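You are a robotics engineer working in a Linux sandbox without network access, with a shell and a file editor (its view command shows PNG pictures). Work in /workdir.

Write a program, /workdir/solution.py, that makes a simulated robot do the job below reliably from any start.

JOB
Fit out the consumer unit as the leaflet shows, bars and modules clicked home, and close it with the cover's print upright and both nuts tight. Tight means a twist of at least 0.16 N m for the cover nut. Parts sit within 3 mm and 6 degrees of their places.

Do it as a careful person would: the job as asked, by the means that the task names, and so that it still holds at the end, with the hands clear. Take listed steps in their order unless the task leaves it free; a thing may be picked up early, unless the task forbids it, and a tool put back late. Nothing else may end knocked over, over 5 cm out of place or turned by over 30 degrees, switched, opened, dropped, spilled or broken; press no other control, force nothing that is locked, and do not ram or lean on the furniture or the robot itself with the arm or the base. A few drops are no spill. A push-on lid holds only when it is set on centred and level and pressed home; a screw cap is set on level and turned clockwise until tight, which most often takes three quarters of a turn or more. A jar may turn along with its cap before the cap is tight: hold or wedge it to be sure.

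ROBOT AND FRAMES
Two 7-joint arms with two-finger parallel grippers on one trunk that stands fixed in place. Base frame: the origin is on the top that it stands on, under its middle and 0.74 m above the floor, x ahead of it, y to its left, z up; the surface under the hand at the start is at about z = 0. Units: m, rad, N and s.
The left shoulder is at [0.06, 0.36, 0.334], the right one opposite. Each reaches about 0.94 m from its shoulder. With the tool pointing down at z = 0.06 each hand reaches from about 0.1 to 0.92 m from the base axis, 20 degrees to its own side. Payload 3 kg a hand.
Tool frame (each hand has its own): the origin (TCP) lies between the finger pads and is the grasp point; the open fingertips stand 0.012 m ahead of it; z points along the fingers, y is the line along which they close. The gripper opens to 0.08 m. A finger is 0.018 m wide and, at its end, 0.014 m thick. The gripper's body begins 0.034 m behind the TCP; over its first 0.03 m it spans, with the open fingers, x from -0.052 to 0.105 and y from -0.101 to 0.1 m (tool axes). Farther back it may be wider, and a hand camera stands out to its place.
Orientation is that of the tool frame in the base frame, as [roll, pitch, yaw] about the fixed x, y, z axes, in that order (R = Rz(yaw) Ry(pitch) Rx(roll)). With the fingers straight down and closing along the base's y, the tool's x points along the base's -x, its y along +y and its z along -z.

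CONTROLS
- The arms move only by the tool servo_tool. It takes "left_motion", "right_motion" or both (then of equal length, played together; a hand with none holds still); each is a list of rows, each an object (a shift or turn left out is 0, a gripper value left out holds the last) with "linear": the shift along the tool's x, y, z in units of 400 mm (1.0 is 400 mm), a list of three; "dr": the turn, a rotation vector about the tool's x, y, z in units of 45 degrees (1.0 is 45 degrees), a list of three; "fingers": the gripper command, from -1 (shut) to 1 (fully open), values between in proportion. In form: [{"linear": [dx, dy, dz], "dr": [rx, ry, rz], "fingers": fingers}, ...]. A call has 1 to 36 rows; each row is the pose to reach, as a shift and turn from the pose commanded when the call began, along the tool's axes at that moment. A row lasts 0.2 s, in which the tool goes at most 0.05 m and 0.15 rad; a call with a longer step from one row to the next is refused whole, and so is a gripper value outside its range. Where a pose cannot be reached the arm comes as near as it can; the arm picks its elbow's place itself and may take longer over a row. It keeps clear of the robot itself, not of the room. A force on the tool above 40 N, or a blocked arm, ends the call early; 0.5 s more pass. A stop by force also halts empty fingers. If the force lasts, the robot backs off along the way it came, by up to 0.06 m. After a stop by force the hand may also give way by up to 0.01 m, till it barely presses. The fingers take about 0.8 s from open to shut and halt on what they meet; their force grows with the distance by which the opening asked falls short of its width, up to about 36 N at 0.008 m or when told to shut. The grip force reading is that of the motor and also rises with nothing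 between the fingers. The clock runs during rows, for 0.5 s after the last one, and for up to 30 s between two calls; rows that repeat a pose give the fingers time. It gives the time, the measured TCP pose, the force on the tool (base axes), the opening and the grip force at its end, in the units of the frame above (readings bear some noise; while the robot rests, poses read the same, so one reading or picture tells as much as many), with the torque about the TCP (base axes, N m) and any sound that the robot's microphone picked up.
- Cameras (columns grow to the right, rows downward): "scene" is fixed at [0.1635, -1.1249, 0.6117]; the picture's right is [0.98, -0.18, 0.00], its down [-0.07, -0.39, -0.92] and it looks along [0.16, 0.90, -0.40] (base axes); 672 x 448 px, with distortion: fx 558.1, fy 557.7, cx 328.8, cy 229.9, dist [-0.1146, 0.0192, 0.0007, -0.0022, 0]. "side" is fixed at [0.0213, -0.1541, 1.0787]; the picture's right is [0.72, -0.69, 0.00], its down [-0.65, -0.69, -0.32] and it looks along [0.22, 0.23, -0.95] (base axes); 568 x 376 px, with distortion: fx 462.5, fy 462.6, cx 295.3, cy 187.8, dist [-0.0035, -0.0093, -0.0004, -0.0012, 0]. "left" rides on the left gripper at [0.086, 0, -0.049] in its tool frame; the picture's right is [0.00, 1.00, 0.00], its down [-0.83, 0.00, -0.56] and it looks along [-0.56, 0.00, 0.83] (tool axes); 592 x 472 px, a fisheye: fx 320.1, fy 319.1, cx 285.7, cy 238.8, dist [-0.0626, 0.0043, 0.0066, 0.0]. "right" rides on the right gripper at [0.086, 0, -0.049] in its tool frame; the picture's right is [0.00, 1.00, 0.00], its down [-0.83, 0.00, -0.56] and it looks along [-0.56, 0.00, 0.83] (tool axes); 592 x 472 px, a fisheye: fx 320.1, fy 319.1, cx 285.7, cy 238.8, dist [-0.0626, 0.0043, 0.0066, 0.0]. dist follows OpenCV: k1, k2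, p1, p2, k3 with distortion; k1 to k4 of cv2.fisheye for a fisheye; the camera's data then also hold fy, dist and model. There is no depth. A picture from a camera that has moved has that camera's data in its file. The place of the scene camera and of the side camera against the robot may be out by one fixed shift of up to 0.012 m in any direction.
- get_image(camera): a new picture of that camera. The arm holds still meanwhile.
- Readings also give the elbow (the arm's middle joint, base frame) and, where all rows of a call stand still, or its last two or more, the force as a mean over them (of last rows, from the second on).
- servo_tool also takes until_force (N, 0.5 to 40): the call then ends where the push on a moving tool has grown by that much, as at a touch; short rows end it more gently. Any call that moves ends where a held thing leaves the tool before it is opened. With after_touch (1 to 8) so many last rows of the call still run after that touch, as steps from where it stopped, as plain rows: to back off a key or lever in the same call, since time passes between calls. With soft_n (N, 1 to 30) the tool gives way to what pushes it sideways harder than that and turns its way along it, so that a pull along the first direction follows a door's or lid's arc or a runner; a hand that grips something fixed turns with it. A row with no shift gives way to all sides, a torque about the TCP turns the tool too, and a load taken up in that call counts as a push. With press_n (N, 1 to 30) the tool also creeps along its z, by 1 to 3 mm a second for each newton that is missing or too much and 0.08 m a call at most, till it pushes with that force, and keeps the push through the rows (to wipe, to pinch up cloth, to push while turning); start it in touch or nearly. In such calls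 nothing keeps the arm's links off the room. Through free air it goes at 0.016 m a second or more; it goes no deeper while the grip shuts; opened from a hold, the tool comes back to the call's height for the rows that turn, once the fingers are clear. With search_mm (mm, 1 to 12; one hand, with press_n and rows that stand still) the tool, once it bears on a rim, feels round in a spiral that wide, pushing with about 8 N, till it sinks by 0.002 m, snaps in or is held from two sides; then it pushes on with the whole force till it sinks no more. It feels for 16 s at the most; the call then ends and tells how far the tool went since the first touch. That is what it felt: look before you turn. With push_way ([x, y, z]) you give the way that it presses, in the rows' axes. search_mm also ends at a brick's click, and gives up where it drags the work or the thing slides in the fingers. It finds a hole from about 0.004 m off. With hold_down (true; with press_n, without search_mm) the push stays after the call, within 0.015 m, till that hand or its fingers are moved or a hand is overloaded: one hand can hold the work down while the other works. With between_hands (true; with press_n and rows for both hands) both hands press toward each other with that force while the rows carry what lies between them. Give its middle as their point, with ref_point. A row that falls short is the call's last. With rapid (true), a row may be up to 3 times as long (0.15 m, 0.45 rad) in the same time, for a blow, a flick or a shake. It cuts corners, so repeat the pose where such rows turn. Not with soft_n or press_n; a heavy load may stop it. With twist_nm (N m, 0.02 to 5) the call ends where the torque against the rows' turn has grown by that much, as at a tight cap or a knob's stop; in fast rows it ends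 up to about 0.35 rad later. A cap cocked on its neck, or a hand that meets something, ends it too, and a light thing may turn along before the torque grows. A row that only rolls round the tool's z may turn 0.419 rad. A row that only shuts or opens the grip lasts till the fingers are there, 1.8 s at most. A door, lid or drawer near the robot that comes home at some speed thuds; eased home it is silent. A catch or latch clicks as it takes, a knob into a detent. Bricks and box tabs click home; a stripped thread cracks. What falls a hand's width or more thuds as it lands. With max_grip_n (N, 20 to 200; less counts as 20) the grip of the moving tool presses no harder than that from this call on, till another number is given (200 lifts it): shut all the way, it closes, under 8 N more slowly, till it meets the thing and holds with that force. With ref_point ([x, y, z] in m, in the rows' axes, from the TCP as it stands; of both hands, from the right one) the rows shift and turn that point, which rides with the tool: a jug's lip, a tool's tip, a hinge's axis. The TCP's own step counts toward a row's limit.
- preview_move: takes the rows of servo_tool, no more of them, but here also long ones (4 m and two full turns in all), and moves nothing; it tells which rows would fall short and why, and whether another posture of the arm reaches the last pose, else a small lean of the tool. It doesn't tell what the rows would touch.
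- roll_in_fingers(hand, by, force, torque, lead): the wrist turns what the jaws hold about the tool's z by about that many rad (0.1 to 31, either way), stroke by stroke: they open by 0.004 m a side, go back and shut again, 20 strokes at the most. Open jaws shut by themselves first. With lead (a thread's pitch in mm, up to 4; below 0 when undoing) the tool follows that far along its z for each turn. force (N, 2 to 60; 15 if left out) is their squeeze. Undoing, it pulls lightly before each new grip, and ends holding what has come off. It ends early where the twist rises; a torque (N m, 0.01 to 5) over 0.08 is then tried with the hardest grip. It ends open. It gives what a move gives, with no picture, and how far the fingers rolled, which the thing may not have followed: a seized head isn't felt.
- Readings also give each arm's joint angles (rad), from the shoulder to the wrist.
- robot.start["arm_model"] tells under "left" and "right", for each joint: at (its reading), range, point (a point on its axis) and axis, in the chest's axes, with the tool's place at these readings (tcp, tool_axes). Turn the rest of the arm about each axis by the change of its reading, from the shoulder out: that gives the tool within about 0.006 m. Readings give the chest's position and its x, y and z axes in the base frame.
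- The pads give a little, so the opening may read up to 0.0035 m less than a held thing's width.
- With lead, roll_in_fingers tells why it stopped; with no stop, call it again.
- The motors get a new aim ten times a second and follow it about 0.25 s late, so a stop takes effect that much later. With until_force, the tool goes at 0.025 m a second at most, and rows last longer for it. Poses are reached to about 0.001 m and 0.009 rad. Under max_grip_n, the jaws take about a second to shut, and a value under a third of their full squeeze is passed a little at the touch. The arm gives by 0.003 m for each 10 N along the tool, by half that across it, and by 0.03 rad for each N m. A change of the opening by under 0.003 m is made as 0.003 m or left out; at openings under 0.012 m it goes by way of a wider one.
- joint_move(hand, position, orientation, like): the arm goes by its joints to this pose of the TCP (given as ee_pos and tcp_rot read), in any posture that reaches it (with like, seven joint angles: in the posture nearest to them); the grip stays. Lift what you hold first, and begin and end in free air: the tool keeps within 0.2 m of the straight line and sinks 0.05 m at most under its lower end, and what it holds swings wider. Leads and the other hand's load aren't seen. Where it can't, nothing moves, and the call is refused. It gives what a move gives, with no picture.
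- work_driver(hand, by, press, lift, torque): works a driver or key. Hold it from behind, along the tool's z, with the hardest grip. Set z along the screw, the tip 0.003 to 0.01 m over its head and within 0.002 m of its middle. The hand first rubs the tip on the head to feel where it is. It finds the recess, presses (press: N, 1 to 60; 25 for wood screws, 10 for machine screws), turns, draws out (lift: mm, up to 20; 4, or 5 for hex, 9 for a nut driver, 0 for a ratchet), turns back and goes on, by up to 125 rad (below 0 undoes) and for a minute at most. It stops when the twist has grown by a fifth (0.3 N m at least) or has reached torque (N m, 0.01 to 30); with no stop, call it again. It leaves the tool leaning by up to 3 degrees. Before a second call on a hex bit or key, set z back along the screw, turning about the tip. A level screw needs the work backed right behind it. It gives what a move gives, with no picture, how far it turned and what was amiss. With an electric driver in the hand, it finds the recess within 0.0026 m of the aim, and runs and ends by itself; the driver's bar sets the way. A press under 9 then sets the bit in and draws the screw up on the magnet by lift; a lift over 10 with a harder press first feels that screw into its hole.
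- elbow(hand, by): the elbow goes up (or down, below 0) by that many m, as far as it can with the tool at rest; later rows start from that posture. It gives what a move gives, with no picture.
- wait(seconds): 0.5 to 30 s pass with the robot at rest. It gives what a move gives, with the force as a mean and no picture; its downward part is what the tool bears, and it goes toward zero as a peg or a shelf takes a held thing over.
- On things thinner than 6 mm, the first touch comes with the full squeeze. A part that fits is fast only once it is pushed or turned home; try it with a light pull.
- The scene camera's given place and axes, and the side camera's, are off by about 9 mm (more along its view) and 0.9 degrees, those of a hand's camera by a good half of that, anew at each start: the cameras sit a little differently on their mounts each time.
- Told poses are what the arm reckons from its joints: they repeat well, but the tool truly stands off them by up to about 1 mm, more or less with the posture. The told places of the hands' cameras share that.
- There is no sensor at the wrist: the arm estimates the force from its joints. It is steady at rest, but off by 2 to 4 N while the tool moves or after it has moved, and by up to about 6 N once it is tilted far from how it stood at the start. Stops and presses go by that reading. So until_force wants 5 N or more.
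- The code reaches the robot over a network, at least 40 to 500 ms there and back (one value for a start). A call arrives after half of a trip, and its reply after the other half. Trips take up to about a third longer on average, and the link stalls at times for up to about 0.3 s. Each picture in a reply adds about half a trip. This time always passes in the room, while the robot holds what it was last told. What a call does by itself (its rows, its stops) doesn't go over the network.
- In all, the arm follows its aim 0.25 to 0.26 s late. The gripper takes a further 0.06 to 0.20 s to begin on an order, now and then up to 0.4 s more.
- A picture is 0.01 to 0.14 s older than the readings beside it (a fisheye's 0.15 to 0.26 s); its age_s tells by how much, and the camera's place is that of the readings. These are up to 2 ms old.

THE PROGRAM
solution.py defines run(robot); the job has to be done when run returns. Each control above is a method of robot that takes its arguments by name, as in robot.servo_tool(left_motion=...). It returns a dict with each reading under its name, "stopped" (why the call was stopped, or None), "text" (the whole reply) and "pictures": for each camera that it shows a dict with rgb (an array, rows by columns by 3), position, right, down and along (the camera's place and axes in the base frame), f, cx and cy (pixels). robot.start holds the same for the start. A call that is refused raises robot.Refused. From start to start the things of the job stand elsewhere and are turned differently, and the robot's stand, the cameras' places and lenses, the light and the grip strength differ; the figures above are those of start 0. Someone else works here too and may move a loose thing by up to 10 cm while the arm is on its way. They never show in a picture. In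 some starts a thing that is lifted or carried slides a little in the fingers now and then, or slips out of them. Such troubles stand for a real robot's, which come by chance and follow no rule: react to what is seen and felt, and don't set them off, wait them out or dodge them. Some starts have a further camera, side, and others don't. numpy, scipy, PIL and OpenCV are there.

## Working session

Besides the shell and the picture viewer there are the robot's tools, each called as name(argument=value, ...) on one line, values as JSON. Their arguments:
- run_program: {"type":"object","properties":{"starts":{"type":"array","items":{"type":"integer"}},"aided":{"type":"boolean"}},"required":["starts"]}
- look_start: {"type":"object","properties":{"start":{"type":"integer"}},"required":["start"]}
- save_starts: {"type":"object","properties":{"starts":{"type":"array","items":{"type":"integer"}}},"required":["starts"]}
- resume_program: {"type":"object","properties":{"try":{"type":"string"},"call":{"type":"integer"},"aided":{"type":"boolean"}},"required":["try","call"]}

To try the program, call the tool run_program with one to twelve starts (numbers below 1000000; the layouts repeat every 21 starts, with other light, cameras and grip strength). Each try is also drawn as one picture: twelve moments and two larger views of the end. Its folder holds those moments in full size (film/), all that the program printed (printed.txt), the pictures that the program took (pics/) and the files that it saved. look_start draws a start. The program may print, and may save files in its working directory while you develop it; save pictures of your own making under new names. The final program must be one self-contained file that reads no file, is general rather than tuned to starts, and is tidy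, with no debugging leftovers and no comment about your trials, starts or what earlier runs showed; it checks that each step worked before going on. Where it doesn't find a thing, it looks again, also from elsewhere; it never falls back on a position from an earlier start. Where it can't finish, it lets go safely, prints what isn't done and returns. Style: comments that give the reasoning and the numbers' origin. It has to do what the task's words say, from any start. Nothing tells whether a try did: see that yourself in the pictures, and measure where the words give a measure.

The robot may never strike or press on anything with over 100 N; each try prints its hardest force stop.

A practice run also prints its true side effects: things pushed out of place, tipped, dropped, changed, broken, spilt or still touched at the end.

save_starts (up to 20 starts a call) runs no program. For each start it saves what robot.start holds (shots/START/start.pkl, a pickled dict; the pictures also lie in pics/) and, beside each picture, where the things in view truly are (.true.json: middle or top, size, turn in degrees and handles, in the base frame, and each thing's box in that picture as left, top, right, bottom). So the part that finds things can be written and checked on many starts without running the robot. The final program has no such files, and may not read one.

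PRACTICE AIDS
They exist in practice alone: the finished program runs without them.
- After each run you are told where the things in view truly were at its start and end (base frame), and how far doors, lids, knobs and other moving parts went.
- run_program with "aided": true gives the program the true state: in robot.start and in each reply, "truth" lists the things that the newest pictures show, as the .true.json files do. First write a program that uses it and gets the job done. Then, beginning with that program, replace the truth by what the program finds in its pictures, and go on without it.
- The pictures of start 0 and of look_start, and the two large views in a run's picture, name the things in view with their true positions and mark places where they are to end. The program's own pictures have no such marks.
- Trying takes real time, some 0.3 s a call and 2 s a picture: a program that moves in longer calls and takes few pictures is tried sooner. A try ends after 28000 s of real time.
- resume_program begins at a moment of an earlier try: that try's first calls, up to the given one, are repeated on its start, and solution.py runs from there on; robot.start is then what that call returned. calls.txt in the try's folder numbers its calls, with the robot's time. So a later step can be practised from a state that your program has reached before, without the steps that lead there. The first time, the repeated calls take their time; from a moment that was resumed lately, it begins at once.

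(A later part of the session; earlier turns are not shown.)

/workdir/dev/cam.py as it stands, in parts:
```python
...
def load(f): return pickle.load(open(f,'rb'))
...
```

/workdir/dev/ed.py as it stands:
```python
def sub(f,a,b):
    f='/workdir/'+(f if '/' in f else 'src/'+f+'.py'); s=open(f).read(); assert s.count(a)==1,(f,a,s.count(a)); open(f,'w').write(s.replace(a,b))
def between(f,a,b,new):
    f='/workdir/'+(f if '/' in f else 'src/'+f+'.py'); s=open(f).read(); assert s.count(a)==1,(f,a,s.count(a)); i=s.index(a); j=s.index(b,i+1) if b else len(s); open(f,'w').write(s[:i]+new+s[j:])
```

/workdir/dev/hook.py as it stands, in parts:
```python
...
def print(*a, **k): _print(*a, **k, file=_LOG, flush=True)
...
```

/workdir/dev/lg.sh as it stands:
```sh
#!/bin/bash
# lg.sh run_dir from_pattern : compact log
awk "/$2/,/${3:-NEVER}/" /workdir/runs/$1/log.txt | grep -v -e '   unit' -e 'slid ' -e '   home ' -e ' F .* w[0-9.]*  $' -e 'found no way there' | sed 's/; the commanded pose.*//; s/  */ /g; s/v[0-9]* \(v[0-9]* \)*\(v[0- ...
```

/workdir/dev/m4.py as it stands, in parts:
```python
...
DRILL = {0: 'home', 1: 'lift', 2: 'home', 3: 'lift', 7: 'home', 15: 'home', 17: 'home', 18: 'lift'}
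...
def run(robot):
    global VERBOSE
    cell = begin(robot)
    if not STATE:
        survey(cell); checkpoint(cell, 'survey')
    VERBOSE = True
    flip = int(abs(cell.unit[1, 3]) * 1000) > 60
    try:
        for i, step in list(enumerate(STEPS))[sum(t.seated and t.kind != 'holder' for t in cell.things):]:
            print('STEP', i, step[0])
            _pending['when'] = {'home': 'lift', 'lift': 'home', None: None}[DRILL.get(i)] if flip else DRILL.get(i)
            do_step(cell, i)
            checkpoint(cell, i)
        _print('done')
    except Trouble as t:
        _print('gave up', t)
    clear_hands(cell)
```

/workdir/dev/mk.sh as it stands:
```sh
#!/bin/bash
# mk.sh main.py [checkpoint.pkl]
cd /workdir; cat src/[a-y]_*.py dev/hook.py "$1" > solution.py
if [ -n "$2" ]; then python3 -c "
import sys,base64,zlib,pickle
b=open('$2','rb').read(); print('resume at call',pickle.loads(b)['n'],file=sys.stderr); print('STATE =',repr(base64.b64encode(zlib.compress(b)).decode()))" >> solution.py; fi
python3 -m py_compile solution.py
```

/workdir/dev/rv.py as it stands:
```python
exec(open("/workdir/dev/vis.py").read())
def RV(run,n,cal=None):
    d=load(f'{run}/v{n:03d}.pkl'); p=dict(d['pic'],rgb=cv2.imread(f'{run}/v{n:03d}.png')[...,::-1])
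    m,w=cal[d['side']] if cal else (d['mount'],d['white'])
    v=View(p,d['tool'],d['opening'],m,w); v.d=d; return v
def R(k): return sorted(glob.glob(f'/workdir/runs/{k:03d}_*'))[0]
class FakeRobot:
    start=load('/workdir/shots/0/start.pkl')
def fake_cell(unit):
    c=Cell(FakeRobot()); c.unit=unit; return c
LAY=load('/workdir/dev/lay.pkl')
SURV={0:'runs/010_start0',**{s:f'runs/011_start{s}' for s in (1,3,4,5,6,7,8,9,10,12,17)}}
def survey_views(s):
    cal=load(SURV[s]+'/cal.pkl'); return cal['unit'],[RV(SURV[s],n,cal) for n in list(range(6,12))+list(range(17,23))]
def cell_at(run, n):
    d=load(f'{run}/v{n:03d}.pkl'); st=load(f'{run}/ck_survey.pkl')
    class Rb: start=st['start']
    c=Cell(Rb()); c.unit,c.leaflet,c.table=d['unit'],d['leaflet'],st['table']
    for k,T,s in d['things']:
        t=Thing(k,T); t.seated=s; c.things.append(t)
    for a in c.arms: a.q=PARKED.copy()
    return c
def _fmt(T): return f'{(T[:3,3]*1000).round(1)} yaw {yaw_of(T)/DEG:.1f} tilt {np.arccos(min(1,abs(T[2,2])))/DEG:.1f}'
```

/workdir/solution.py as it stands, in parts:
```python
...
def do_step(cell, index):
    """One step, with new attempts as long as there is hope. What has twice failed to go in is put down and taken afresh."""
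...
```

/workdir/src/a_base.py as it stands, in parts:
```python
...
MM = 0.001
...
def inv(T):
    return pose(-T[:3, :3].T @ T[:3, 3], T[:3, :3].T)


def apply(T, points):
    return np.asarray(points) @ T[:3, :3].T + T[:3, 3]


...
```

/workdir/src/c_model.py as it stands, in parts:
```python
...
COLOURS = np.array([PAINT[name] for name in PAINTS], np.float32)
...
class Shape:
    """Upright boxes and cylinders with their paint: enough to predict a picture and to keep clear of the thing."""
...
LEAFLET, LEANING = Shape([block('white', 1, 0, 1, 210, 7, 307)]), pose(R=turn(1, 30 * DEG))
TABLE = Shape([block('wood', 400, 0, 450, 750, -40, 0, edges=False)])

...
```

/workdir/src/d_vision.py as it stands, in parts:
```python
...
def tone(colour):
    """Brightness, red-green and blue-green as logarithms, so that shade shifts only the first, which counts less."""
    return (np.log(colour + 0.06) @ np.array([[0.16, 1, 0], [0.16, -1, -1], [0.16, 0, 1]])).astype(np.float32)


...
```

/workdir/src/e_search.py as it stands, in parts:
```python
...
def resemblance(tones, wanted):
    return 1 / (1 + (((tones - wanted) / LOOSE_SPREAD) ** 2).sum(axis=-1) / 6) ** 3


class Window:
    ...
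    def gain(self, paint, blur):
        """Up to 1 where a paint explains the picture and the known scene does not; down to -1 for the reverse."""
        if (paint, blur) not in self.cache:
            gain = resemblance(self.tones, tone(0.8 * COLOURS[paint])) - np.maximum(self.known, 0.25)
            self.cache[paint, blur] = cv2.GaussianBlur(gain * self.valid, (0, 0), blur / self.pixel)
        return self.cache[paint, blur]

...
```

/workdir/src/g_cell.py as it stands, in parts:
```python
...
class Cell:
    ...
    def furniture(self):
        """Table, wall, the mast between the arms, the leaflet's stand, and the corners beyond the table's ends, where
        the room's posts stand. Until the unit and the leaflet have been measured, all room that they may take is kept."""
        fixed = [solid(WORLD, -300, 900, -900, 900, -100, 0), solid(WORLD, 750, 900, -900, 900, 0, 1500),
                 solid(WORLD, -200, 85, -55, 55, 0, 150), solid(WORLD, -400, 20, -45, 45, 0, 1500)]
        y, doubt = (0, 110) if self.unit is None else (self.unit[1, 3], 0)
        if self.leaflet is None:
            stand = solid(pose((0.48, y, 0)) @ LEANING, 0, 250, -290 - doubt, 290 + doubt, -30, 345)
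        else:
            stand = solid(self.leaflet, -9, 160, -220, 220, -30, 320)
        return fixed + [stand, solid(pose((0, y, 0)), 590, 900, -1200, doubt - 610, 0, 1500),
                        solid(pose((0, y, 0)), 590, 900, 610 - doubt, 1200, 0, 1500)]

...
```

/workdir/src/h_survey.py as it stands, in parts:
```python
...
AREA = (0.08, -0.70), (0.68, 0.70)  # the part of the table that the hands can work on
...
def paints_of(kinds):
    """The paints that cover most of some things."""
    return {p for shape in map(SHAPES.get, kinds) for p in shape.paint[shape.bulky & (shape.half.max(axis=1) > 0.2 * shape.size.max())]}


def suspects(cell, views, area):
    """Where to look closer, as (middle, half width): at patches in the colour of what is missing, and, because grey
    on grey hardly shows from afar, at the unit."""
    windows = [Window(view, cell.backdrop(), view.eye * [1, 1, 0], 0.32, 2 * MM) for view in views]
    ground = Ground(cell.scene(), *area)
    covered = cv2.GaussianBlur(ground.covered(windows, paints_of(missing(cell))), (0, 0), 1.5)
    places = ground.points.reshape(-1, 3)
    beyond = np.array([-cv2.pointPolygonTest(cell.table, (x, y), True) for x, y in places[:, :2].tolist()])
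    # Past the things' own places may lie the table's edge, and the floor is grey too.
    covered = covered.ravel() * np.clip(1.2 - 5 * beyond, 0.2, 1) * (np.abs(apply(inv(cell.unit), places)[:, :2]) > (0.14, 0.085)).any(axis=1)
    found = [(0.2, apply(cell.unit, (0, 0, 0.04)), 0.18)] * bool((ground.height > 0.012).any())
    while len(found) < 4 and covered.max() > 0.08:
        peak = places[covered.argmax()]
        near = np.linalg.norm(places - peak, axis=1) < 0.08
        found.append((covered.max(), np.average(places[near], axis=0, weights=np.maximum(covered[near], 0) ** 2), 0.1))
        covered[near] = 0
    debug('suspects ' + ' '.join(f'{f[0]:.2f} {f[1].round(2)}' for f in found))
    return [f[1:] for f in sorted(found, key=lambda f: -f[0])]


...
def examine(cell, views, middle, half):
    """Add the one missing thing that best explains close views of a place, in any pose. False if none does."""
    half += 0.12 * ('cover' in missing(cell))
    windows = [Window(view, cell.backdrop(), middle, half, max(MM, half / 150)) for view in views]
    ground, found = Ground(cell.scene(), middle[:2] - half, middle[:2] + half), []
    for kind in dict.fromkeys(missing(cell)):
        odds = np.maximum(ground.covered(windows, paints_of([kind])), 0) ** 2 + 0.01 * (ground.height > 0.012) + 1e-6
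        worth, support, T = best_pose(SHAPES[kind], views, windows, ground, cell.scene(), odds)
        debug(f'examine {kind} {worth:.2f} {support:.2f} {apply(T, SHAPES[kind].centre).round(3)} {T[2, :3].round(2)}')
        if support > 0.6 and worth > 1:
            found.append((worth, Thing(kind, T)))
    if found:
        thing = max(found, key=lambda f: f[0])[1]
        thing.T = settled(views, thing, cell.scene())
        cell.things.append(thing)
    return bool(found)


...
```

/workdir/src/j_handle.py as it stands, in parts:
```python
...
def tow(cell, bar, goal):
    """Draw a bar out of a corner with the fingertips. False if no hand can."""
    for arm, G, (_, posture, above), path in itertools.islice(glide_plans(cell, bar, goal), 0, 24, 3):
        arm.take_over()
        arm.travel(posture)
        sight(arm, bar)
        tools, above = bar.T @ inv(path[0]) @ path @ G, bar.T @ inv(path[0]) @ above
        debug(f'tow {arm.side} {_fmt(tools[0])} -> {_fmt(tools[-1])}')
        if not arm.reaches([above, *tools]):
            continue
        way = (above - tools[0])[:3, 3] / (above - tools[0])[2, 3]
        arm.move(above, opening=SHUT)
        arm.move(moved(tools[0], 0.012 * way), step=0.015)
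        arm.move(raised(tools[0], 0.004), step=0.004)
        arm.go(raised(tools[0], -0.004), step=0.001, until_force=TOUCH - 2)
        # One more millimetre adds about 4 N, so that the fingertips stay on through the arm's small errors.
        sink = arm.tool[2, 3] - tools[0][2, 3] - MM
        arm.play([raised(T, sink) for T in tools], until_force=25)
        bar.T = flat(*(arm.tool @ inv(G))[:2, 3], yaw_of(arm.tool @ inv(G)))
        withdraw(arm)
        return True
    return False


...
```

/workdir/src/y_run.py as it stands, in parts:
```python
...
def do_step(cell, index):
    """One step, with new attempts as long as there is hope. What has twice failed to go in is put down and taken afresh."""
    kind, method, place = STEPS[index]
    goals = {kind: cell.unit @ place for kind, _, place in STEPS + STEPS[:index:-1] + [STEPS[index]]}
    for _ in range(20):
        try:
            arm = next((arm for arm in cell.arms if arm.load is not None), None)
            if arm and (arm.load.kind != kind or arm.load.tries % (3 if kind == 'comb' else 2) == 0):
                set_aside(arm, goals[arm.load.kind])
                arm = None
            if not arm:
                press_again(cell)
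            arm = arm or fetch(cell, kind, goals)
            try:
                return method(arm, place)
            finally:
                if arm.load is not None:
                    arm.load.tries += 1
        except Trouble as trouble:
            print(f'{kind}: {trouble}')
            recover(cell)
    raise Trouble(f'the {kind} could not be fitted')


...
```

View /workdir/view/a.png

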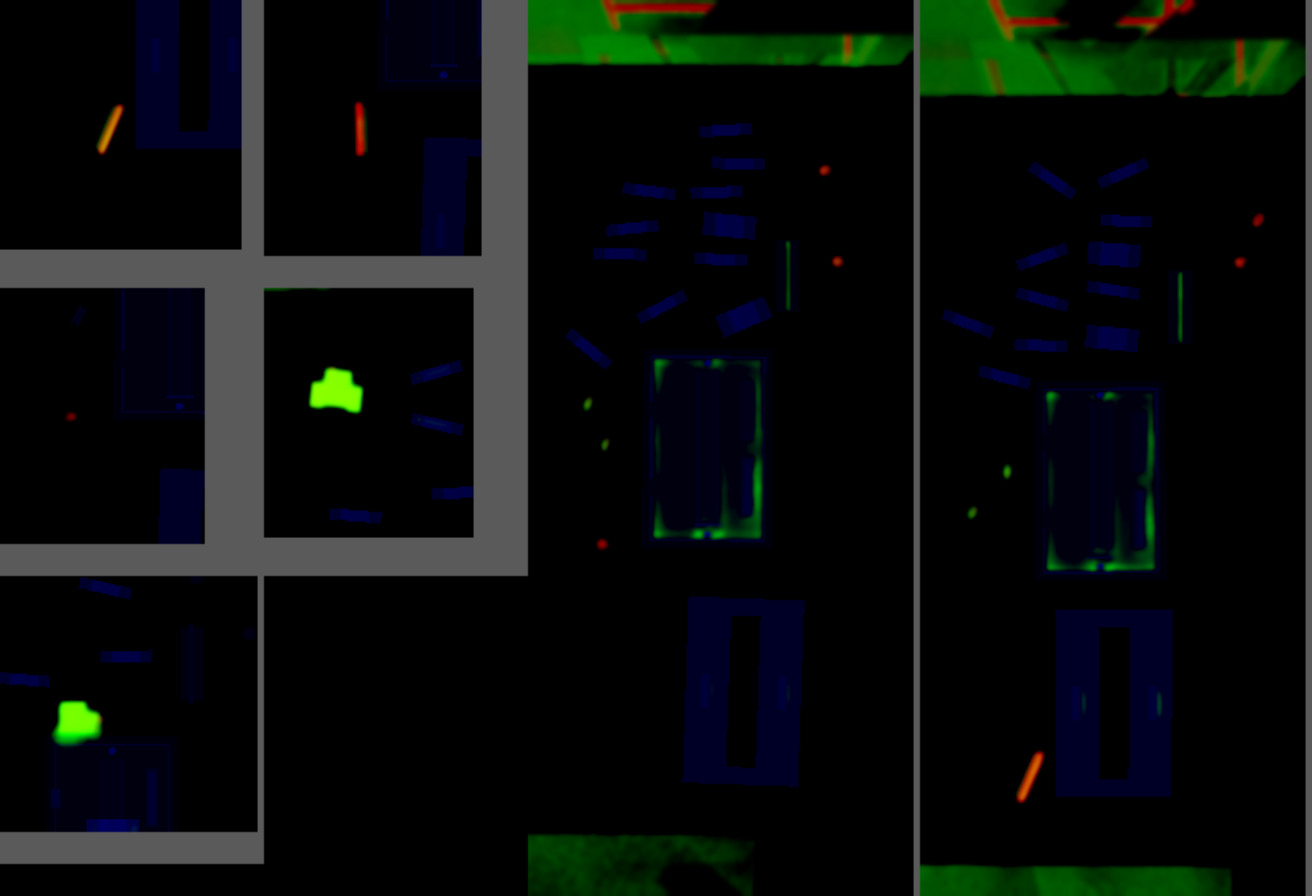

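```bash
cd /workdir && cat > /tmp/e.py <<'E'
exec(open('/workdir/dev/ed.py').read())
sub('e_search','''down to -1 for the reverse."""''','''down to -1 for the reverse.
        The paint None stands for any colour that is far from the known scene's."""''')
sub('e_search','''            gain = resemblance(self.tones, tone(0.8 * COLOURS[paint])) - np.maximum(self.known, 0.25)
''','''            like = np.maximum(0.75 - 3.3 * self.known, 0) if paint is None else resemblance(self.tones, tone(0.8 * COLOURS[paint]))
            gain = like - np.maximum(self.known, 0.25)
''')
sub('h_survey','''    """The paints that cover most of some things."""
    return {p for''','''    """The paints that cover most of some things, and None, since their colours change with the way they lie."""
    return {None} | {p for''')
between('h_survey','    beyond = np.array','    while len(found)','''    x, y, _ = np.abs(apply(inv(cell.unit), places)).T
    covered = covered.ravel() * (x < (TABLE_END - 10) * MM) * ((x > 0.14) | (y > 0.085))
    found = [(0.1, apply(cell.unit, (0, 0, 0.04)), 0.18)] * bool((ground.height > 0.012).any())
''')
sub('h_survey','covered.max() > 0.08','covered.max() > 0.04')
sub('h_survey','support > 0.6 and worth > 1','support > 0.5 and worth > 1')
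sub('g_cell','doubt - 610','doubt - TABLE_END - 10')
sub('g_cell','610 - doubt','TABLE_END + 10 - doubt')
sub('c_model',"TABLE = Shape(","TABLE_END = 600  # to either side of the unit\nTABLE = Shape(")
sub('j_handle','goal), 0, 24, 3)','goal), 0, 60, 3)')
E
python3 /tmp/e.py; cat > dev/t64.py <<'E'
exec(open('/workdir/dev/rv.py').read())
def debug(t,T=None): print(t)
cases=[('runs/043_start10',(42,43,44),(0.256,0.512),None),('runs/043_start11',(69,70,71),(0.218,0.218),None),('runs/043_start11',(98,99,100),(0.2,0.15),None),
('runs/042_start9',(69,70,71),(0.206,-0.512),None),('runs/042_start9',(77,78,79),(0.386,-0.306),None),('runs/043_start11',(31,32,33),(0.42,0.06),None),
('runs/043_start11',tuple(range(106,116)),None,('nut',)),('runs/043_start10',tuple(range(50,61)),None,('comb',))]
for run,ns,xy,drop in cases:
    c=cell_at(run,ns[-1]); views=[RV(run,n) for n in ns]
    if drop: c.things=[t for t in c.things if t.kind not in drop]
    area=np.clip([(xy[0]-0.2,xy[1]-0.2),(xy[0]+0.2,xy[1]+0.2)],*AREA) if xy else AREA
    suspects(c,views,area)
for run,ns,m,h in (('runs/043_start11',range(34,39),(0.36,0,0.04),0.18),('runs/043_start10',range(28,33),(0.36,0.05,0.04),0.18),('runs/043_start11',range(92,97),(0.24,0.22,0.01),0.1),('runs/043_start11',range(72,77),(0.36,0,0.04),0.18)):
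    c=cell_at(run,ns[-1]); examine(c,[RV(run,n) for n in ns],np.array(m),h)
E
python3 dev/t64.py; ls dev | tr '\n' ' '
```

```text
suspects 0.10 [0.36 0.05 0.04] 0.40 [0.25 0.51 0.01]
suspects 0.10 [ 0.36 -0.    0.04] 0.39 [0.23 0.22 0.01]
suspects 0.10 [ 0.36 -0.    0.04] 0.22 [0.19 0.15 0.01]
suspects 0.10 [ 0.36 -0.1   0.04] 0.57 [ 0.19 -0.54  0.01]
suspects 0.10 [ 0.36 -0.1   0.04] 0.58 [ 0.3  -0.28  0.01]
suspects 0.10 [ 0.36 -0.    0.04]
suspects 0.10 [ 0.36 -0.    0.04] 0.31 [ 0.54 -0.44  0.01] 0.30 [ 0.56 -0.29  0.01] 0.30 [0.2  0.15 0.01]
suspects 0.10 [0.36 0.05 0.04] 0.42 [0.25 0.51 0.01] 0.21 [ 0.49 -0.23  0.01] 0.11 [0.45 0.4  0.05]
examine neutral 1.47 0.76 [0.426 0.063 0.039] [-0.05  0.25  0.97]
examine neutral 1.57 0.84 [0.422 0.11  0.038] [-0.    0.01  1.  ]
examine earth 1.66 0.93 [0.232 0.218 0.007] [-0.   -1.    0.01]
examine earth 0.26 0.22 [ 0.42  -0.059  0.034] [-0.01  0.   -1.  ]
ba0.py ba1.py cal0.pkl cam.py dims.py e1.py e2.py e3.py e4.py e5.py ed.py final.py hook.py lay.pkl leaflet.npy lg.sh lib0.py lib1.py m1.py m2.py m3.py m4.py meas.py mk.sh rv.py sheet.py stock0.pkl stock1.pkl stock10.pkl stock12.pkl stock17.pkl stock3.pkl stock4.pkl stock5.pkl stock6.pkl stock7.pkl stock8.pkl stock9.pkl sum.sh t10.py t11.py t12.py t13.py t14.py t15.py t16.py t17.py t18.py t2.py t20.py t21.py t22.py t23.py t24.py t25.py t26.py t27.py t28.py t3.py t30.py t31.py t32.py t33.py t34.py t35.py t36.py t37.py t38.py t39.py t4.py t40.py t41.py t42.py t43.py t44.py t45.py t46.py t5.py t50.py t51.py t52.py t53.py t54.py t55.py t56.py t57.py t58.py t59.py t6.py t60.py t61.py t62.py t63.py t64.py t65.py t7.py t8.py t9.py t_kin.py truth.py v0.py vis.py zoom.py 
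```

```bash
cd /workdir && python3 - <<'E'
exec(open('/workdir/dev/ed.py').read())
sub('dev/m4.py','            do_step(cell, i)\n','''            try: do_step(cell, i)
            except Trouble as t:
                _print('gave up', t)
                if 3 < i < 15 or i == 16: break
''')
E
dev/mk.sh dev/m4.py; sed -i 's/for _ in range(20):$/for _ in range(5):/' solution.py
```

```text
(no output)
```

run_program(starts=[12,13], aided=true)

```text
start 12: the program ran to its end; ended at 3146 s after 1676 calls; force stops 0; side effects: none; picture: runs/044_start12/film.png
truly, at the start (base frame, m): cable inlet middle [0.227, 0.107, 0.012], turned -86.0 degrees; cable inlet middle [0.188, 0.078, 0.012], turned -63.0 degrees; comb busbar middle [0.485, -0.17, 0.015], turned -90.0 degrees; consumer unit cover middle [0.392, 0.427, 0.028], turned -96.0 degrees; neutral bar middle [0.262, 0.378, 0.011], turned -84.0 degrees; earth bar middle [0.176, 0.402, 0.011], turned -96.0 degrees; red main switch middle [0.379, -0.242, 0.037], turned -78.0 degrees; yellow trip switch middle [0.4, -0.1, 0.037], turned -84.0 degrees; purple marked breaker middle [0.156, -0.212, 0.037], turned -74.0 degrees; blue marked breaker middle [0.256, -0.08, 0.037], turned -108.0 degrees; blue marked breaker middle [0.275, -0.292, 0.037], turned -107.0 degrees; black marked breaker middle [0.153, -0.141, 0.037], turned -74.0 degrees; green marked breaker middle [0.259, -0.358, 0.037], turned -71.0 degrees; green marked breaker middle [0.261, -0.151, 0.037], turned -82.0 degrees; stair timer module middle [0.394, -0.182, 0.035], turned -92.0 degrees; blank module middle [0.388, -0.304, 0.033], turned -86.0 degrees
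truly, at the end (base frame, m): cable inlet middle [0.271, 0.16, 0.033], turned -90.0 degrees; cable inlet middle [0.271, 0.04, 0.033], turned -90.0 degrees; comb busbar middle [0.404, -0.202, 0.062], turned -10.0 degrees; consumer unit cover middle [0.361, 0.1, 0.073], turned -90.0 degrees; neutral bar middle [0.422, 0.16, 0.036], turned 90.0 degrees; earth bar middle [0.422, 0.04, 0.036], turned 90.0 degrees; red main switch middle [0.36, 0.199, 0.059], turned -90.0 degrees; yellow trip switch middle [0.36, 0.163, 0.059], turned -90.0 degrees; purple marked breaker middle [0.36, 0.136, 0.059], turned -90.0 degrees; blue marked breaker middle [0.36, 0.118, 0.059], turned -90.0 degrees; blue marked breaker middle [0.36, 0.1, 0.059], turned -90.0 degrees; black marked breaker middle [0.36, 0.082, 0.059], turned -90.0 degrees; green marked breaker middle [0.36, 0.046, 0.059], turned -90.0 degrees; green marked breaker middle [0.36, 0.064, 0.059], turned -90.0 degrees; stair timer module middle [0.36, 0.028, 0.057], turned -90.0 degrees; blank module middle [0.36, -0.008, 0.055], turned -90.0 degrees
gave up the comb could not be fitted
done

start 13: the program ran to its end; ended at 2644 s after 1468 calls; force stops 1, the hardest at 44 N; side effects: none; picture: runs/044_start13/film.png
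truly, at the start (base frame, m): cable inlet middle [0.208, 0.078, 0.012], turned -117.0 degrees; cable inlet middle [0.214, 0.147, 0.012], turned -125.0 degrees; comb busbar middle [0.485, -0.17, 0.015], turned -90.0 degrees; consumer unit cover middle [0.419, 0.482, 0.028], turned -100.0 degrees; neutral bar middle [0.201, 0.257, 0.011], turned -96.0 degrees; earth bar middle [0.257, 0.476, 0.011], turned -91.0 degrees; red main switch middle [0.387, -0.25, 0.037], turned -90.0 degrees; yellow trip switch middle [0.407, -0.095, 0.037], turned -106.0 degrees; purple marked breaker middle [0.234, -0.236, 0.037], turned -89.0 degrees; blue marked breaker middle [0.254, -0.104, 0.037], turned -70.0 degrees; blue marked breaker middle [0.202, -0.289, 0.037], turned -84.0 degrees; black marked breaker middle [0.263, -0.191, 0.037], turned -90.0 degrees; green marked breaker middle [0.329, -0.399, 0.037], turned -106.0 degrees; green marked breaker middle [0.155, -0.057, 0.037], turned -119.0 degrees; stair timer module middle [0.379, -0.168, 0.035], turned -95.0 degrees; blank module middle [0.323, -0.311, 0.033], turned -82.0 degrees
truly, at the end (base frame, m): cable inlet middle [0.271, 0.16, 0.033], turned -90.0 degrees; cable inlet middle [0.45, -0.326, 0.007], turned 90.0 degrees; comb busbar middle [0.324, 0.1, 0.067], turned 90.0 degrees; consumer unit cover middle [0.36, 0.101, 0.073], turned -90.0 degrees; neutral bar middle [0.422, 0.16, 0.036], turned -90.0 degrees; earth bar middle [0.422, 0.04, 0.036], turned -90.0 degrees; red main switch middle [0.36, 0.199, 0.059], turned -90.0 degrees; yellow trip switch middle [0.36, 0.163, 0.059], turned -90.0 degrees; purple marked breaker middle [0.36, 0.136, 0.059], turned -90.0 degrees; blue marked breaker middle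 [0.36, 0.118, 0.059], turned -90.0 degrees; blue marked breaker middle [0.36, 0.1, 0.059], turned -90.0 degrees; black marked breaker middle [0.36, 0.082, 0.059], turned -90.0 degrees; green marked breaker middle [0.36, 0.064, 0.059], turned -90.0 degrees; green marked breaker middle [0.36, 0.046, 0.059], turned -90.0 degrees; stair timer module middle [0.36, 0.028, 0.057], turned -90.0 degrees; blank module middle [0.36, -0.008, 0.055], turned -90.0 degrees
gave up the inlet could not be fitted
done
```

```bash
cd /workdir && cat > dev/dr.sh <<'E'
#!/bin/bash
# dr.sh run_dir [from [to]]: only the recovery story
dev/lg.sh $1 "${2:-STEP 0}" "$3" 140 | grep -e '^[a-zA-Z]' -e DRILL -e suspects -e examine -e ' turn ' -e ' shift ' -e thud -e passed -e '!!' -e 'check ' -e 'rolled' | sed 's/^ v[0-9]* / /' | awk '/^STEP/{s=$0;next} {if(s){print s; s=""} print}'
E
chmod +x dev/dr.sh; dev/dr.sh 044_start12 | grep -v rolled | head -80
```

```text
STEP 0 neutral
 DRILL drop neutral [263.9 467. 150.7] yaw -97.7 tilt 29.8
 [174] servo l 264.0 467.0 150.6 F 1 2 0 w19.2 thud 
neutral: the neutral has slipped out of the fingers
STEP 1 earth
 DRILL drop earth [422.7 40.3 149.1] yaw 90.3 tilt 30.1
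 [283] servo l 422.7 40.3 149.1 F -1 -1 2 w25.1 thud 
earth: the earth has slipped out of the fingers
 suspects 0.10 [0.36 0.1 0.04] 
 examine earth 1.71 0.97 [0.423 0.04 0.037] [ 0.01 -0.01 1. ] 
 turn earth right cost 26 w 0.008 [422.3 39.7 55.3] yaw -89.8 tilt 0.9 -> [175. 175. 29.] yaw -120.0 tilt 0.0 
STEP 2 inlet
 DRILL drop inlet [227.4 106.4 143.6] yaw -85.5 tilt 0.1
 [466] servo r 227.5 106.5 143.6 F -1 0 -1 w25.1 thud 
inlet: the inlet has slipped out of the fingers
STEP 3 inlet
 DRILL drop inlet [272.4 40.1 167.8] yaw 90.2 tilt 15.0
 [567] servo l 271.9 40.2 167.7 F 0 0 0 w25.1 thud 
inlet: the inlet has slipped out of the fingers
 suspects 0.10 [0.36 0.1 0.04] 0.39 [0.27 0.04 0.02] 0.09 [0.28 0.23 0.02] 
 examine inlet 1.46 0.77 [0.269 0.039 0.05 ] [-0.76 -0.15 0.63] 
 turn inlet left cost 23 w 0.014 [268.3 40.1 58.3] yaw -101.2 tilt 36.6 -> [200. 119. 17.6] yaw -90.0 tilt 15.0 
STEP 6 purple
 shift purple left cost 44 [ 156.5 -215. 59.3] yaw -73.8 tilt 0.0 [ 375. -250. 0.] yaw -90.0 tilt 0.0 
 shift purple right cost 59 [ 155.2 -210.3 62.3] yaw 106.4 tilt 45.0 [ 325. -225. 0.] yaw -120.0 tilt 0.0 
STEP 7 blue
 DRILL drop blue [255.1 -82.8 179.7] yaw -107.8 tilt 0.0
 [952] servo r 255.2 -82.7 179.6 F 0 -1 -1 w57.0 thud 
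blue: the blue has slipped out of the fingers
 check nut 0.61 0.8 0.3 -0.0 -0 0 105
 check nut 0.63 -0.2 0.3 -0.0 -0 -0 -0
STEP 11 green
 shift green right cost 46 [ 261.5 -365.6 62.3] yaw 109.5 tilt 45.0 [ 275. -150. 0.] yaw -60.0 tilt 0.0 
STEP 15 comb
 DRILL drop comb [ 484.1 -132.6 135.8] yaw -89.6 tilt 8.8
comb: the comb has slipped out of the fingers
 check nut 0.54 -0.4 -0.0 -0.0 -0 0 -105
 check nut 0.59 0.4 0.0 -0.0 0 -0 -52
comb: the fingers did not close on the comb as they should
 check nut 0.55 0.2 -0.2 -0.0 -0 -0 157
 check nut 0.54 0.2 -0.4 -0.0 -0 -0 157
comb: the fingers did not close on the comb as they should
 check nut 0.50 -0.1 -0.1 0.0 -0 -0 157
 check nut 0.57 0.2 0.1 0.0 -0 0 0
 suspects 0.10 [0.36 0.1 0.04] 0.27 [ 0.59 -0.22 0.01] 
 check comb 0.31 0.8 -4.3 -0.0 0 -0 -5
 examine comb 1.50 0.85 [ 0.56 -0.159 0.004] [ 0. -1. 0.08] 
 examine nut 1.72 0.92 [ 0.591 -0.219 0.009] [ 0.04 -0.02 1. ] 
 examine comb 1.50 0.85 [ 0.56 -0.159 0.004] [-0. -1. 0.09] 
 turn comb right cost 54 w 0.011 [ 556.2 -151.9 16.1] yaw 78.7 tilt 45.0 -> [ 395. -188. 56.] yaw 90.0 tilt 45.0 
 check nut 0.59 0.1 0.0 -0.0 -0 -0 -52
 check nut 0.57 -0.0 0.1 -0.0 0 0 -157
 suspects 0.10 [0.36 0.1 0.04] 0.05 [ 0.45 -0.01 0.02] 
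 examine comb 0.52 0.35 [0.309 0.134 0.045] [-0.09 -0.26 0.96] 
 examine comb 0.43 0.31 [0.409 0.02 0.036] [-0.02 -0.33 0.94] 
 check nut 0.61 0.5 0.2 -0.0 0 0 157
 check nut 0.56 -0.6 -0.1 -0.0 -0 -0 0
 suspects 0.10 [0.36 0.1 0.04] 0.12 [0.46 0.42 0.05] 0.06 [0.34 0.43 0.05] 
 examine comb 0.12 0.15 [0.492 0.317 0.072] [-0.49 -0.06 0.87] 
 examine comb 0.39 0.29 [0.288 0.064 0.025] [ 0.01 -0.21 0.98] 
 examine comb 0.05 0.15 [0.451 0.353 0.081] [0.53 0.45 0.72] 
 check nut 0.58 -0.5 0.3 -0.0 0 -0 -157
 check nut 0.58 0.3 -0.9 -0.1 -0 0 -157
 suspects 0.10 [0.36 0.1 0.04] 
 examine comb 0.51 0.33 [0.309 0.137 0.043] [0.02 0.24 0.97] 
comb: no loose comb is to be seen
 check nut 0.57 -1.4 0.0 -0.0 -0 0 0
 suspects 0.10 [0.36 0.1 0.04] 0.08 [0.46 0.42 0.05] 
 examine comb 0.53 0.39 [0.308 0.12 0.045] [0.09 0.27 0.96] 
 examine comb 0.13 0.14 [0.489 0.308 0.108] [ 1. -0.03 -0.08] 
 check nut 0.62 -0.3 -0.2 -0.0 -0 0 -105
 check nut 0.60 0.3 1.6 -0.1 0 -0 157
 suspects 0.10 [0.36 0.1 0.04] 
 examine comb 0.58 0.42 [0.308 0.128 0.045] [-0.09 -0.27 0.96] 
comb: no loose comb is to be seen
STEP 17 nut
 DRILL drop nut [ 528.8 -338.7 126.9] yaw -178.0 tilt 0.2
 [2246] servo r 529.3 -338.7 127.6 F -2 1 -1 w30.8 thud 
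nut: the nut has slipped out of the fingers
 suspects 0.10 [0.36 0.1 0.04] 
```

```bash
cd /workdir && dev/dr.sh 044_start13 | grep -v -e rolled -e thud| head -90
```

```text
STEP 0 neutral
neutral: the fingers did not close on the neutral as they should
neutral: stopped in row 5 (right hand): the held thing left the tool
 suspects 0.10 [0.36 0.1 0.04] 0.41 [0.13 0.19 0.01] 
 examine neutral 1.65 0.91 [0.124 0.192 0.007] [-0. -0.99 0.12] 
 turn neutral right cost 117 w 0.022 [125.9 191.7 22.2] yaw -107.1 tilt 30.7 -> [ 488. -307.5 43. ] yaw 149.9 tilt 60.0 
 suspects 0.10 [0.36 0.1 0.04] 0.29 [ 0.47 -0.3 0.01] 
 examine neutral 1.65 0.93 [ 0.475 -0.3 0.043] [ 1. -0. -0.] 
 turn neutral left cost 33 w 0.014 [ 477.1 -294.5 76.2] yaw 66.5 tilt 45.0 -> [149.9 217. 17. ] yaw 89.9 tilt 45.0 
 DRILL drop neutral [154.2 218.9 123.2] yaw -76.8 tilt 14.8
neutral: the neutral has slipped out of the fingers
STEP 1 earth
 DRILL drop earth [421.8 40.5 158.1] yaw 90.2 tilt 0.2
earth: the earth has slipped out of the fingers
 suspects 0.10 [0.36 0.1 0.04] 
 examine earth 1.61 0.88 [0.421 0.04 0.038] [-0.01 0.01 1. ] 
 turn earth right cost 27 w 0.008 [421.6 40.3 55.7] yaw -90.3 tilt 0.8 -> [ 475. -325. 29.] yaw 179.9 tilt 0.0 
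STEP 2 inlet
 DRILL drop inlet [208.1 77.2 129.2] yaw -116.7 tilt 0.0
inlet: the inlet has slipped out of the fingers
STEP 3 inlet
 DRILL drop inlet [270.4 39. 165.1] yaw -90.4 tilt 0.2
inlet: the inlet has slipped out of the fingers
 suspects 0.10 [0.36 0.1 0.04] 0.06 [0.45 0.24 0.02] 0.06 [0.27 0.16 0.05] 
 examine inlet 1.86 0.92 [ 0.319 -0.002 0.023] [ 0.01 -1. 0.03] 
 turn inlet left cost 95 w 0.023 [311.5 -6.8 37.7] yaw -145.9 tilt 1.6 -> [ 450. -334. 21.8] yaw -90.1 tilt 0.0 
inlet: the inlet is no longer in its place
inlet: the inlet is no longer in its place
inlet: the inlet is no longer in its place
inlet: the inlet is no longer in its place
STEP 7 blue
 DRILL drop blue [ 254.5 -105.8 164.5] yaw 110.0 tilt 0.0
blue: the blue has slipped out of the fingers
 check inlet 0.85 2.9 6.9 -0.1 0 0 -163
STEP 8 blue
 shift blue right cost 62 [ 201.2 -285.6 61.3] yaw -84.4 tilt 60.0 [ 275. -125. 0.] yaw -60.1 tilt 0.0 
 shift blue right cost 78 [ 201.7 -288.1 57.9] yaw -174.1 tilt 45.0 [ 325. -250. 0.] yaw -90.1 tilt 0.0 
STEP 10 green
 shift green right cost 60 [154.6 -56.8 58. ] yaw -28.8 tilt 0.0 [ 225. -100. 0.] yaw -120.1 tilt 0.0 
green: stopped in row 5 (right hand): the held thing left the tool
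 shift green right cost 35 [ 328.8 -398.5 62.3] yaw -105.7 tilt 30.0 [ 300. -225. 0.] yaw -120.1 tilt 0.0 
STEP 11 green
 shift green right cost 60 [157.4 -58.7 58.2] yaw -26.1 tilt 0.0 [ 225. -100. 0.] yaw -120.1 tilt 0.0 
STEP 15 comb
comb: stopped in row 4 (right hand): the held thing left the tool
 DRILL drop comb [ 484.3 -208.7 136.2] yaw 90.4 tilt 9.1
comb: the comb has slipped out of the fingers
STEP 17 nut
 DRILL drop nut [ 572.6 -285.1 127.7] yaw -176.8 tilt 0.2
nut: the nut has slipped out of the fingers
 check inlet 0.64 -2.5 -3.2 0.0 -0 -0 62
STEP 18 nut
 DRILL drop nut [360.5 232.7 165.6] yaw -120.2 tilt 0.2
nut: the nut has slipped out of the fingers
 suspects 0.10 [0.36 0.1 0.04] 0.08 [0.36 0.24 0.09] 
 examine nut 1.27 0.75 [0.36 0.234 0.097] [0.06 0.07 1. ] 
 turn nut left cost 14 w 0.020 [359.1 233.5 105.9] yaw 37.2 tilt 5.4 -> [375. 350. 18.1] yaw 29.9 tilt 0.0 
 [2341] servo l 358.9 232.9 108.5 F 0 0 -2 w18.9 the force on the tool passed its limit at 44 N (the readings are from 
nut: stopped in row 2 (left hand): the force on the tool passed its limit at 44 N (the readings are from after the stop)
```

```bash
cd /workdir && awk '/STEP 18/,0' runs/044_start13/log.txt | grep -v -e '   unit' -e slid -e '  home' | sed 's/  */ /g' | cut -c1-170 | head -50;  dev/dr.sh 044_start12 'STEP 17' | grep -v rolled; python3 - <<'E'
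exec(open('/workdir/dev/rv.py').read())
import re
log=open('runs/044_start12/log.txt').read(); i=log.index('DRILL drop comb'); ns=[int(x) for x in re.findall(r'v(\d+)',log[i:])[:9]]; print(ns)
for n in ns[:8:2]: print([{k:t[k] for k in ('centre','yaw','tilt')} for t in load(f'runs/044_start12/v{n:03d}.pkl')['truth'] if 'comb' in t['name']])
print(re.findall(r'sight comb.*',log[i:]))
ims=[cv2.imread(f'runs/044_start12/v{n:03d}.png') for n in (ns[0],ns[3],ns[7])]
cv2.imwrite('view/a.png',np.hstack(ims))
E
```

```text
STEP 18 nut
 choice right cost 20 q [ 0.2 0.2 0. 2.2 0. 0.8 -0.8] [ 593.5 -240.5 22.5] yaw -119.0 tilt 0.0 
 v175 sight nut 0.88 -0.1 0.5 -0.0 0 0 52
 DRILL drop nut [360.5 232.7 165.6] yaw -120.2 tilt 0.2
nut: the nut has slipped out of the fingers
 v176 v177 v178 suspects 0.10 [0.36 0.1 0.04] 0.08 [0.36 0.24 0.09] 
 v179 v180 v181 v182 v183 examine nut 1.27 0.75 [0.36 0.234 0.097] [0.06 0.07 1. ] 
 turn nut left cost 14 w 0.020 [359.1 233.5 105.9] yaw 37.2 tilt 5.4 -> [375. 350. 18.1] yaw 29.9 tilt 0.0 
 v184 sight nut 0.90 0.1 -0.3 0.1 -0 5 53
 [2341] servo l 358.9 232.9 108.5 F 0 0 -2 w18.9 the force on the tool passed its limit at 44 N (the readings are from 
nut: stopped in row 2 (left hand): the force on the tool passed its limit at 44 N (the readings are from after the stop); the commanded pose is now the measured one
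 [2358] servo l 399.4 349.6 23.3 F -3 1 5 w18.9 touch
 choice right cost 16 q [ 1.1 1.1 -0. 0.9 0. 1.1 0.1] [400. 350. 22.6] yaw -120.1 tilt 0.0 
 v185 sight nut 0.96 0.1 -1.7 -0.0 0 0 105
 v186 held nut 0.92 -0.1 0.1 -0.1 -0 -0 -0
 v187 held nut 0.90 -0.1 0.0 -0.2 -0 -0 0
 [2409] servo r 359.9 233.1 110.7 F 1 0 1 w18.9 touch
 touch 0 0 0.8 -0.3 0.0 0 1 -2
 [2411] servo r 359.9 233.2 110.7 F 0 -6 5 w18.9 
 rolled {'by': 6.3, 'lead': 1, 'torque': 0.08} [359.9 233.4 109.7] yaw -121.7 tilt 0.2 0.0309 
 rolled {'by': 6.3, 'lead': 1, 'torque': 0.08} [359.5 232.6 108.2] yaw -122.6 tilt 0.5 0.0309 
 rolled {'by': 6.3, 'lead': 1, 'torque': 0.08} [360. 233.4 108.8] yaw -124.1 tilt 0.3 0.0309 
 rolled {'by': 6.3, 'lead': 1, 'torque': 0.08} [360.1 233. 108.3] yaw -125.3 tilt 0.6 0.03 
 rolled {'by': 6.3, 'lead': 1, 'torque': 0.08} [359.9 232.7 109.1] yaw -126.1 tilt 0.1 0.0297 
 [2612] roll_ r 360.1 233.0 108.3 F 0 0 0 w29.7 the twist at the wrist rose to the torque asked for
 rolled {'by': 6.3, 'lead': 1, 'torque': 0.08} [360.1 233. 108.3] yaw -55.6 tilt 0.3 0.0297 
 [2628] roll_ r 359.9 233.6 109.0 F 0 1 2 w30.3 the twist at the wrist rose to the torque asked for
 rolled {'by': 0.6, 'lead': 0.1, 'force': 60, 'torque': 0.24} [359.9 233.6 109. ] yaw -105.2 tilt 0.3 0.0303 
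 placed 0.95 -0.0 0.3 -0.2 1 1 -0
== checkpoint 18 after call 1459 clock 2631 cpu 340
STEP 17 nut
 DRILL drop nut [ 528.8 -338.7 126.9] yaw -178.0 tilt 0.2
 [2246] servo r 529.3 -338.7 127.6 F -2 1 -1 w30.8 thud 
nut: the nut has slipped out of the fingers
 suspects 0.10 [0.36 0.1 0.04] 
 examine comb 0.39 0.40 [0.375 0.104 0.1 ] [ 0.09 -0.6 0.79] 
 check nut 0.61 0.3 0.2 -0.0 -0 0 -157
 check nut 0.51 -0.3 0.4 -0.0 -0 0 0
 suspects 0.10 [0.36 0.1 0.04] 
 examine comb 0.31 0.26 [0.369 0.124 0.106] [-0.01 0.82 0.58] 
 check nut 0.55 -0.9 -0.5 -0.0 0 0 52
STEP 18 nut
 DRILL drop nut [359.5 233.8 164.8] yaw -119.8 tilt 0.2
nut: the nut has slipped out of the fingers
 suspects 0.10 [0.36 0.1 0.04] 
 examine nut 1.25 0.76 [0.36 0.234 0.097] [-0.04 0.07 1. ] 
 turn nut left cost 13 w 0.020 [359.4 232.8 105.5] yaw 73.7 tilt 4.9 -> [375. 350. 18.1] yaw 60.0 tilt 0.0 
[115, 116, 117, 118, 119, 120, 121, 122, 123]
[{'centre': [0.56, -0.159, 0.004], 'yaw': -101.0, 'tilt': 90}]
[{'centre': [0.56, -0.159, 0.004], 'yaw': -101.0, 'tilt': 90}]
[{'centre': [0.56, -0.159, 0.004], 'yaw': -101.0, 'tilt': 90}]
[{'centre': [0.56, -0.159, 0.004], 'yaw': -101.0, 'tilt': 90}]
['sight comb 0.77 6.9 7.0 -0.0 -0 0 -8', 'sight comb 0.63 -3.2 -0.4 0.0 0 -0 15', 'sight comb 0.95 -0.5 -0.1 0.0 -0 5 0']
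```

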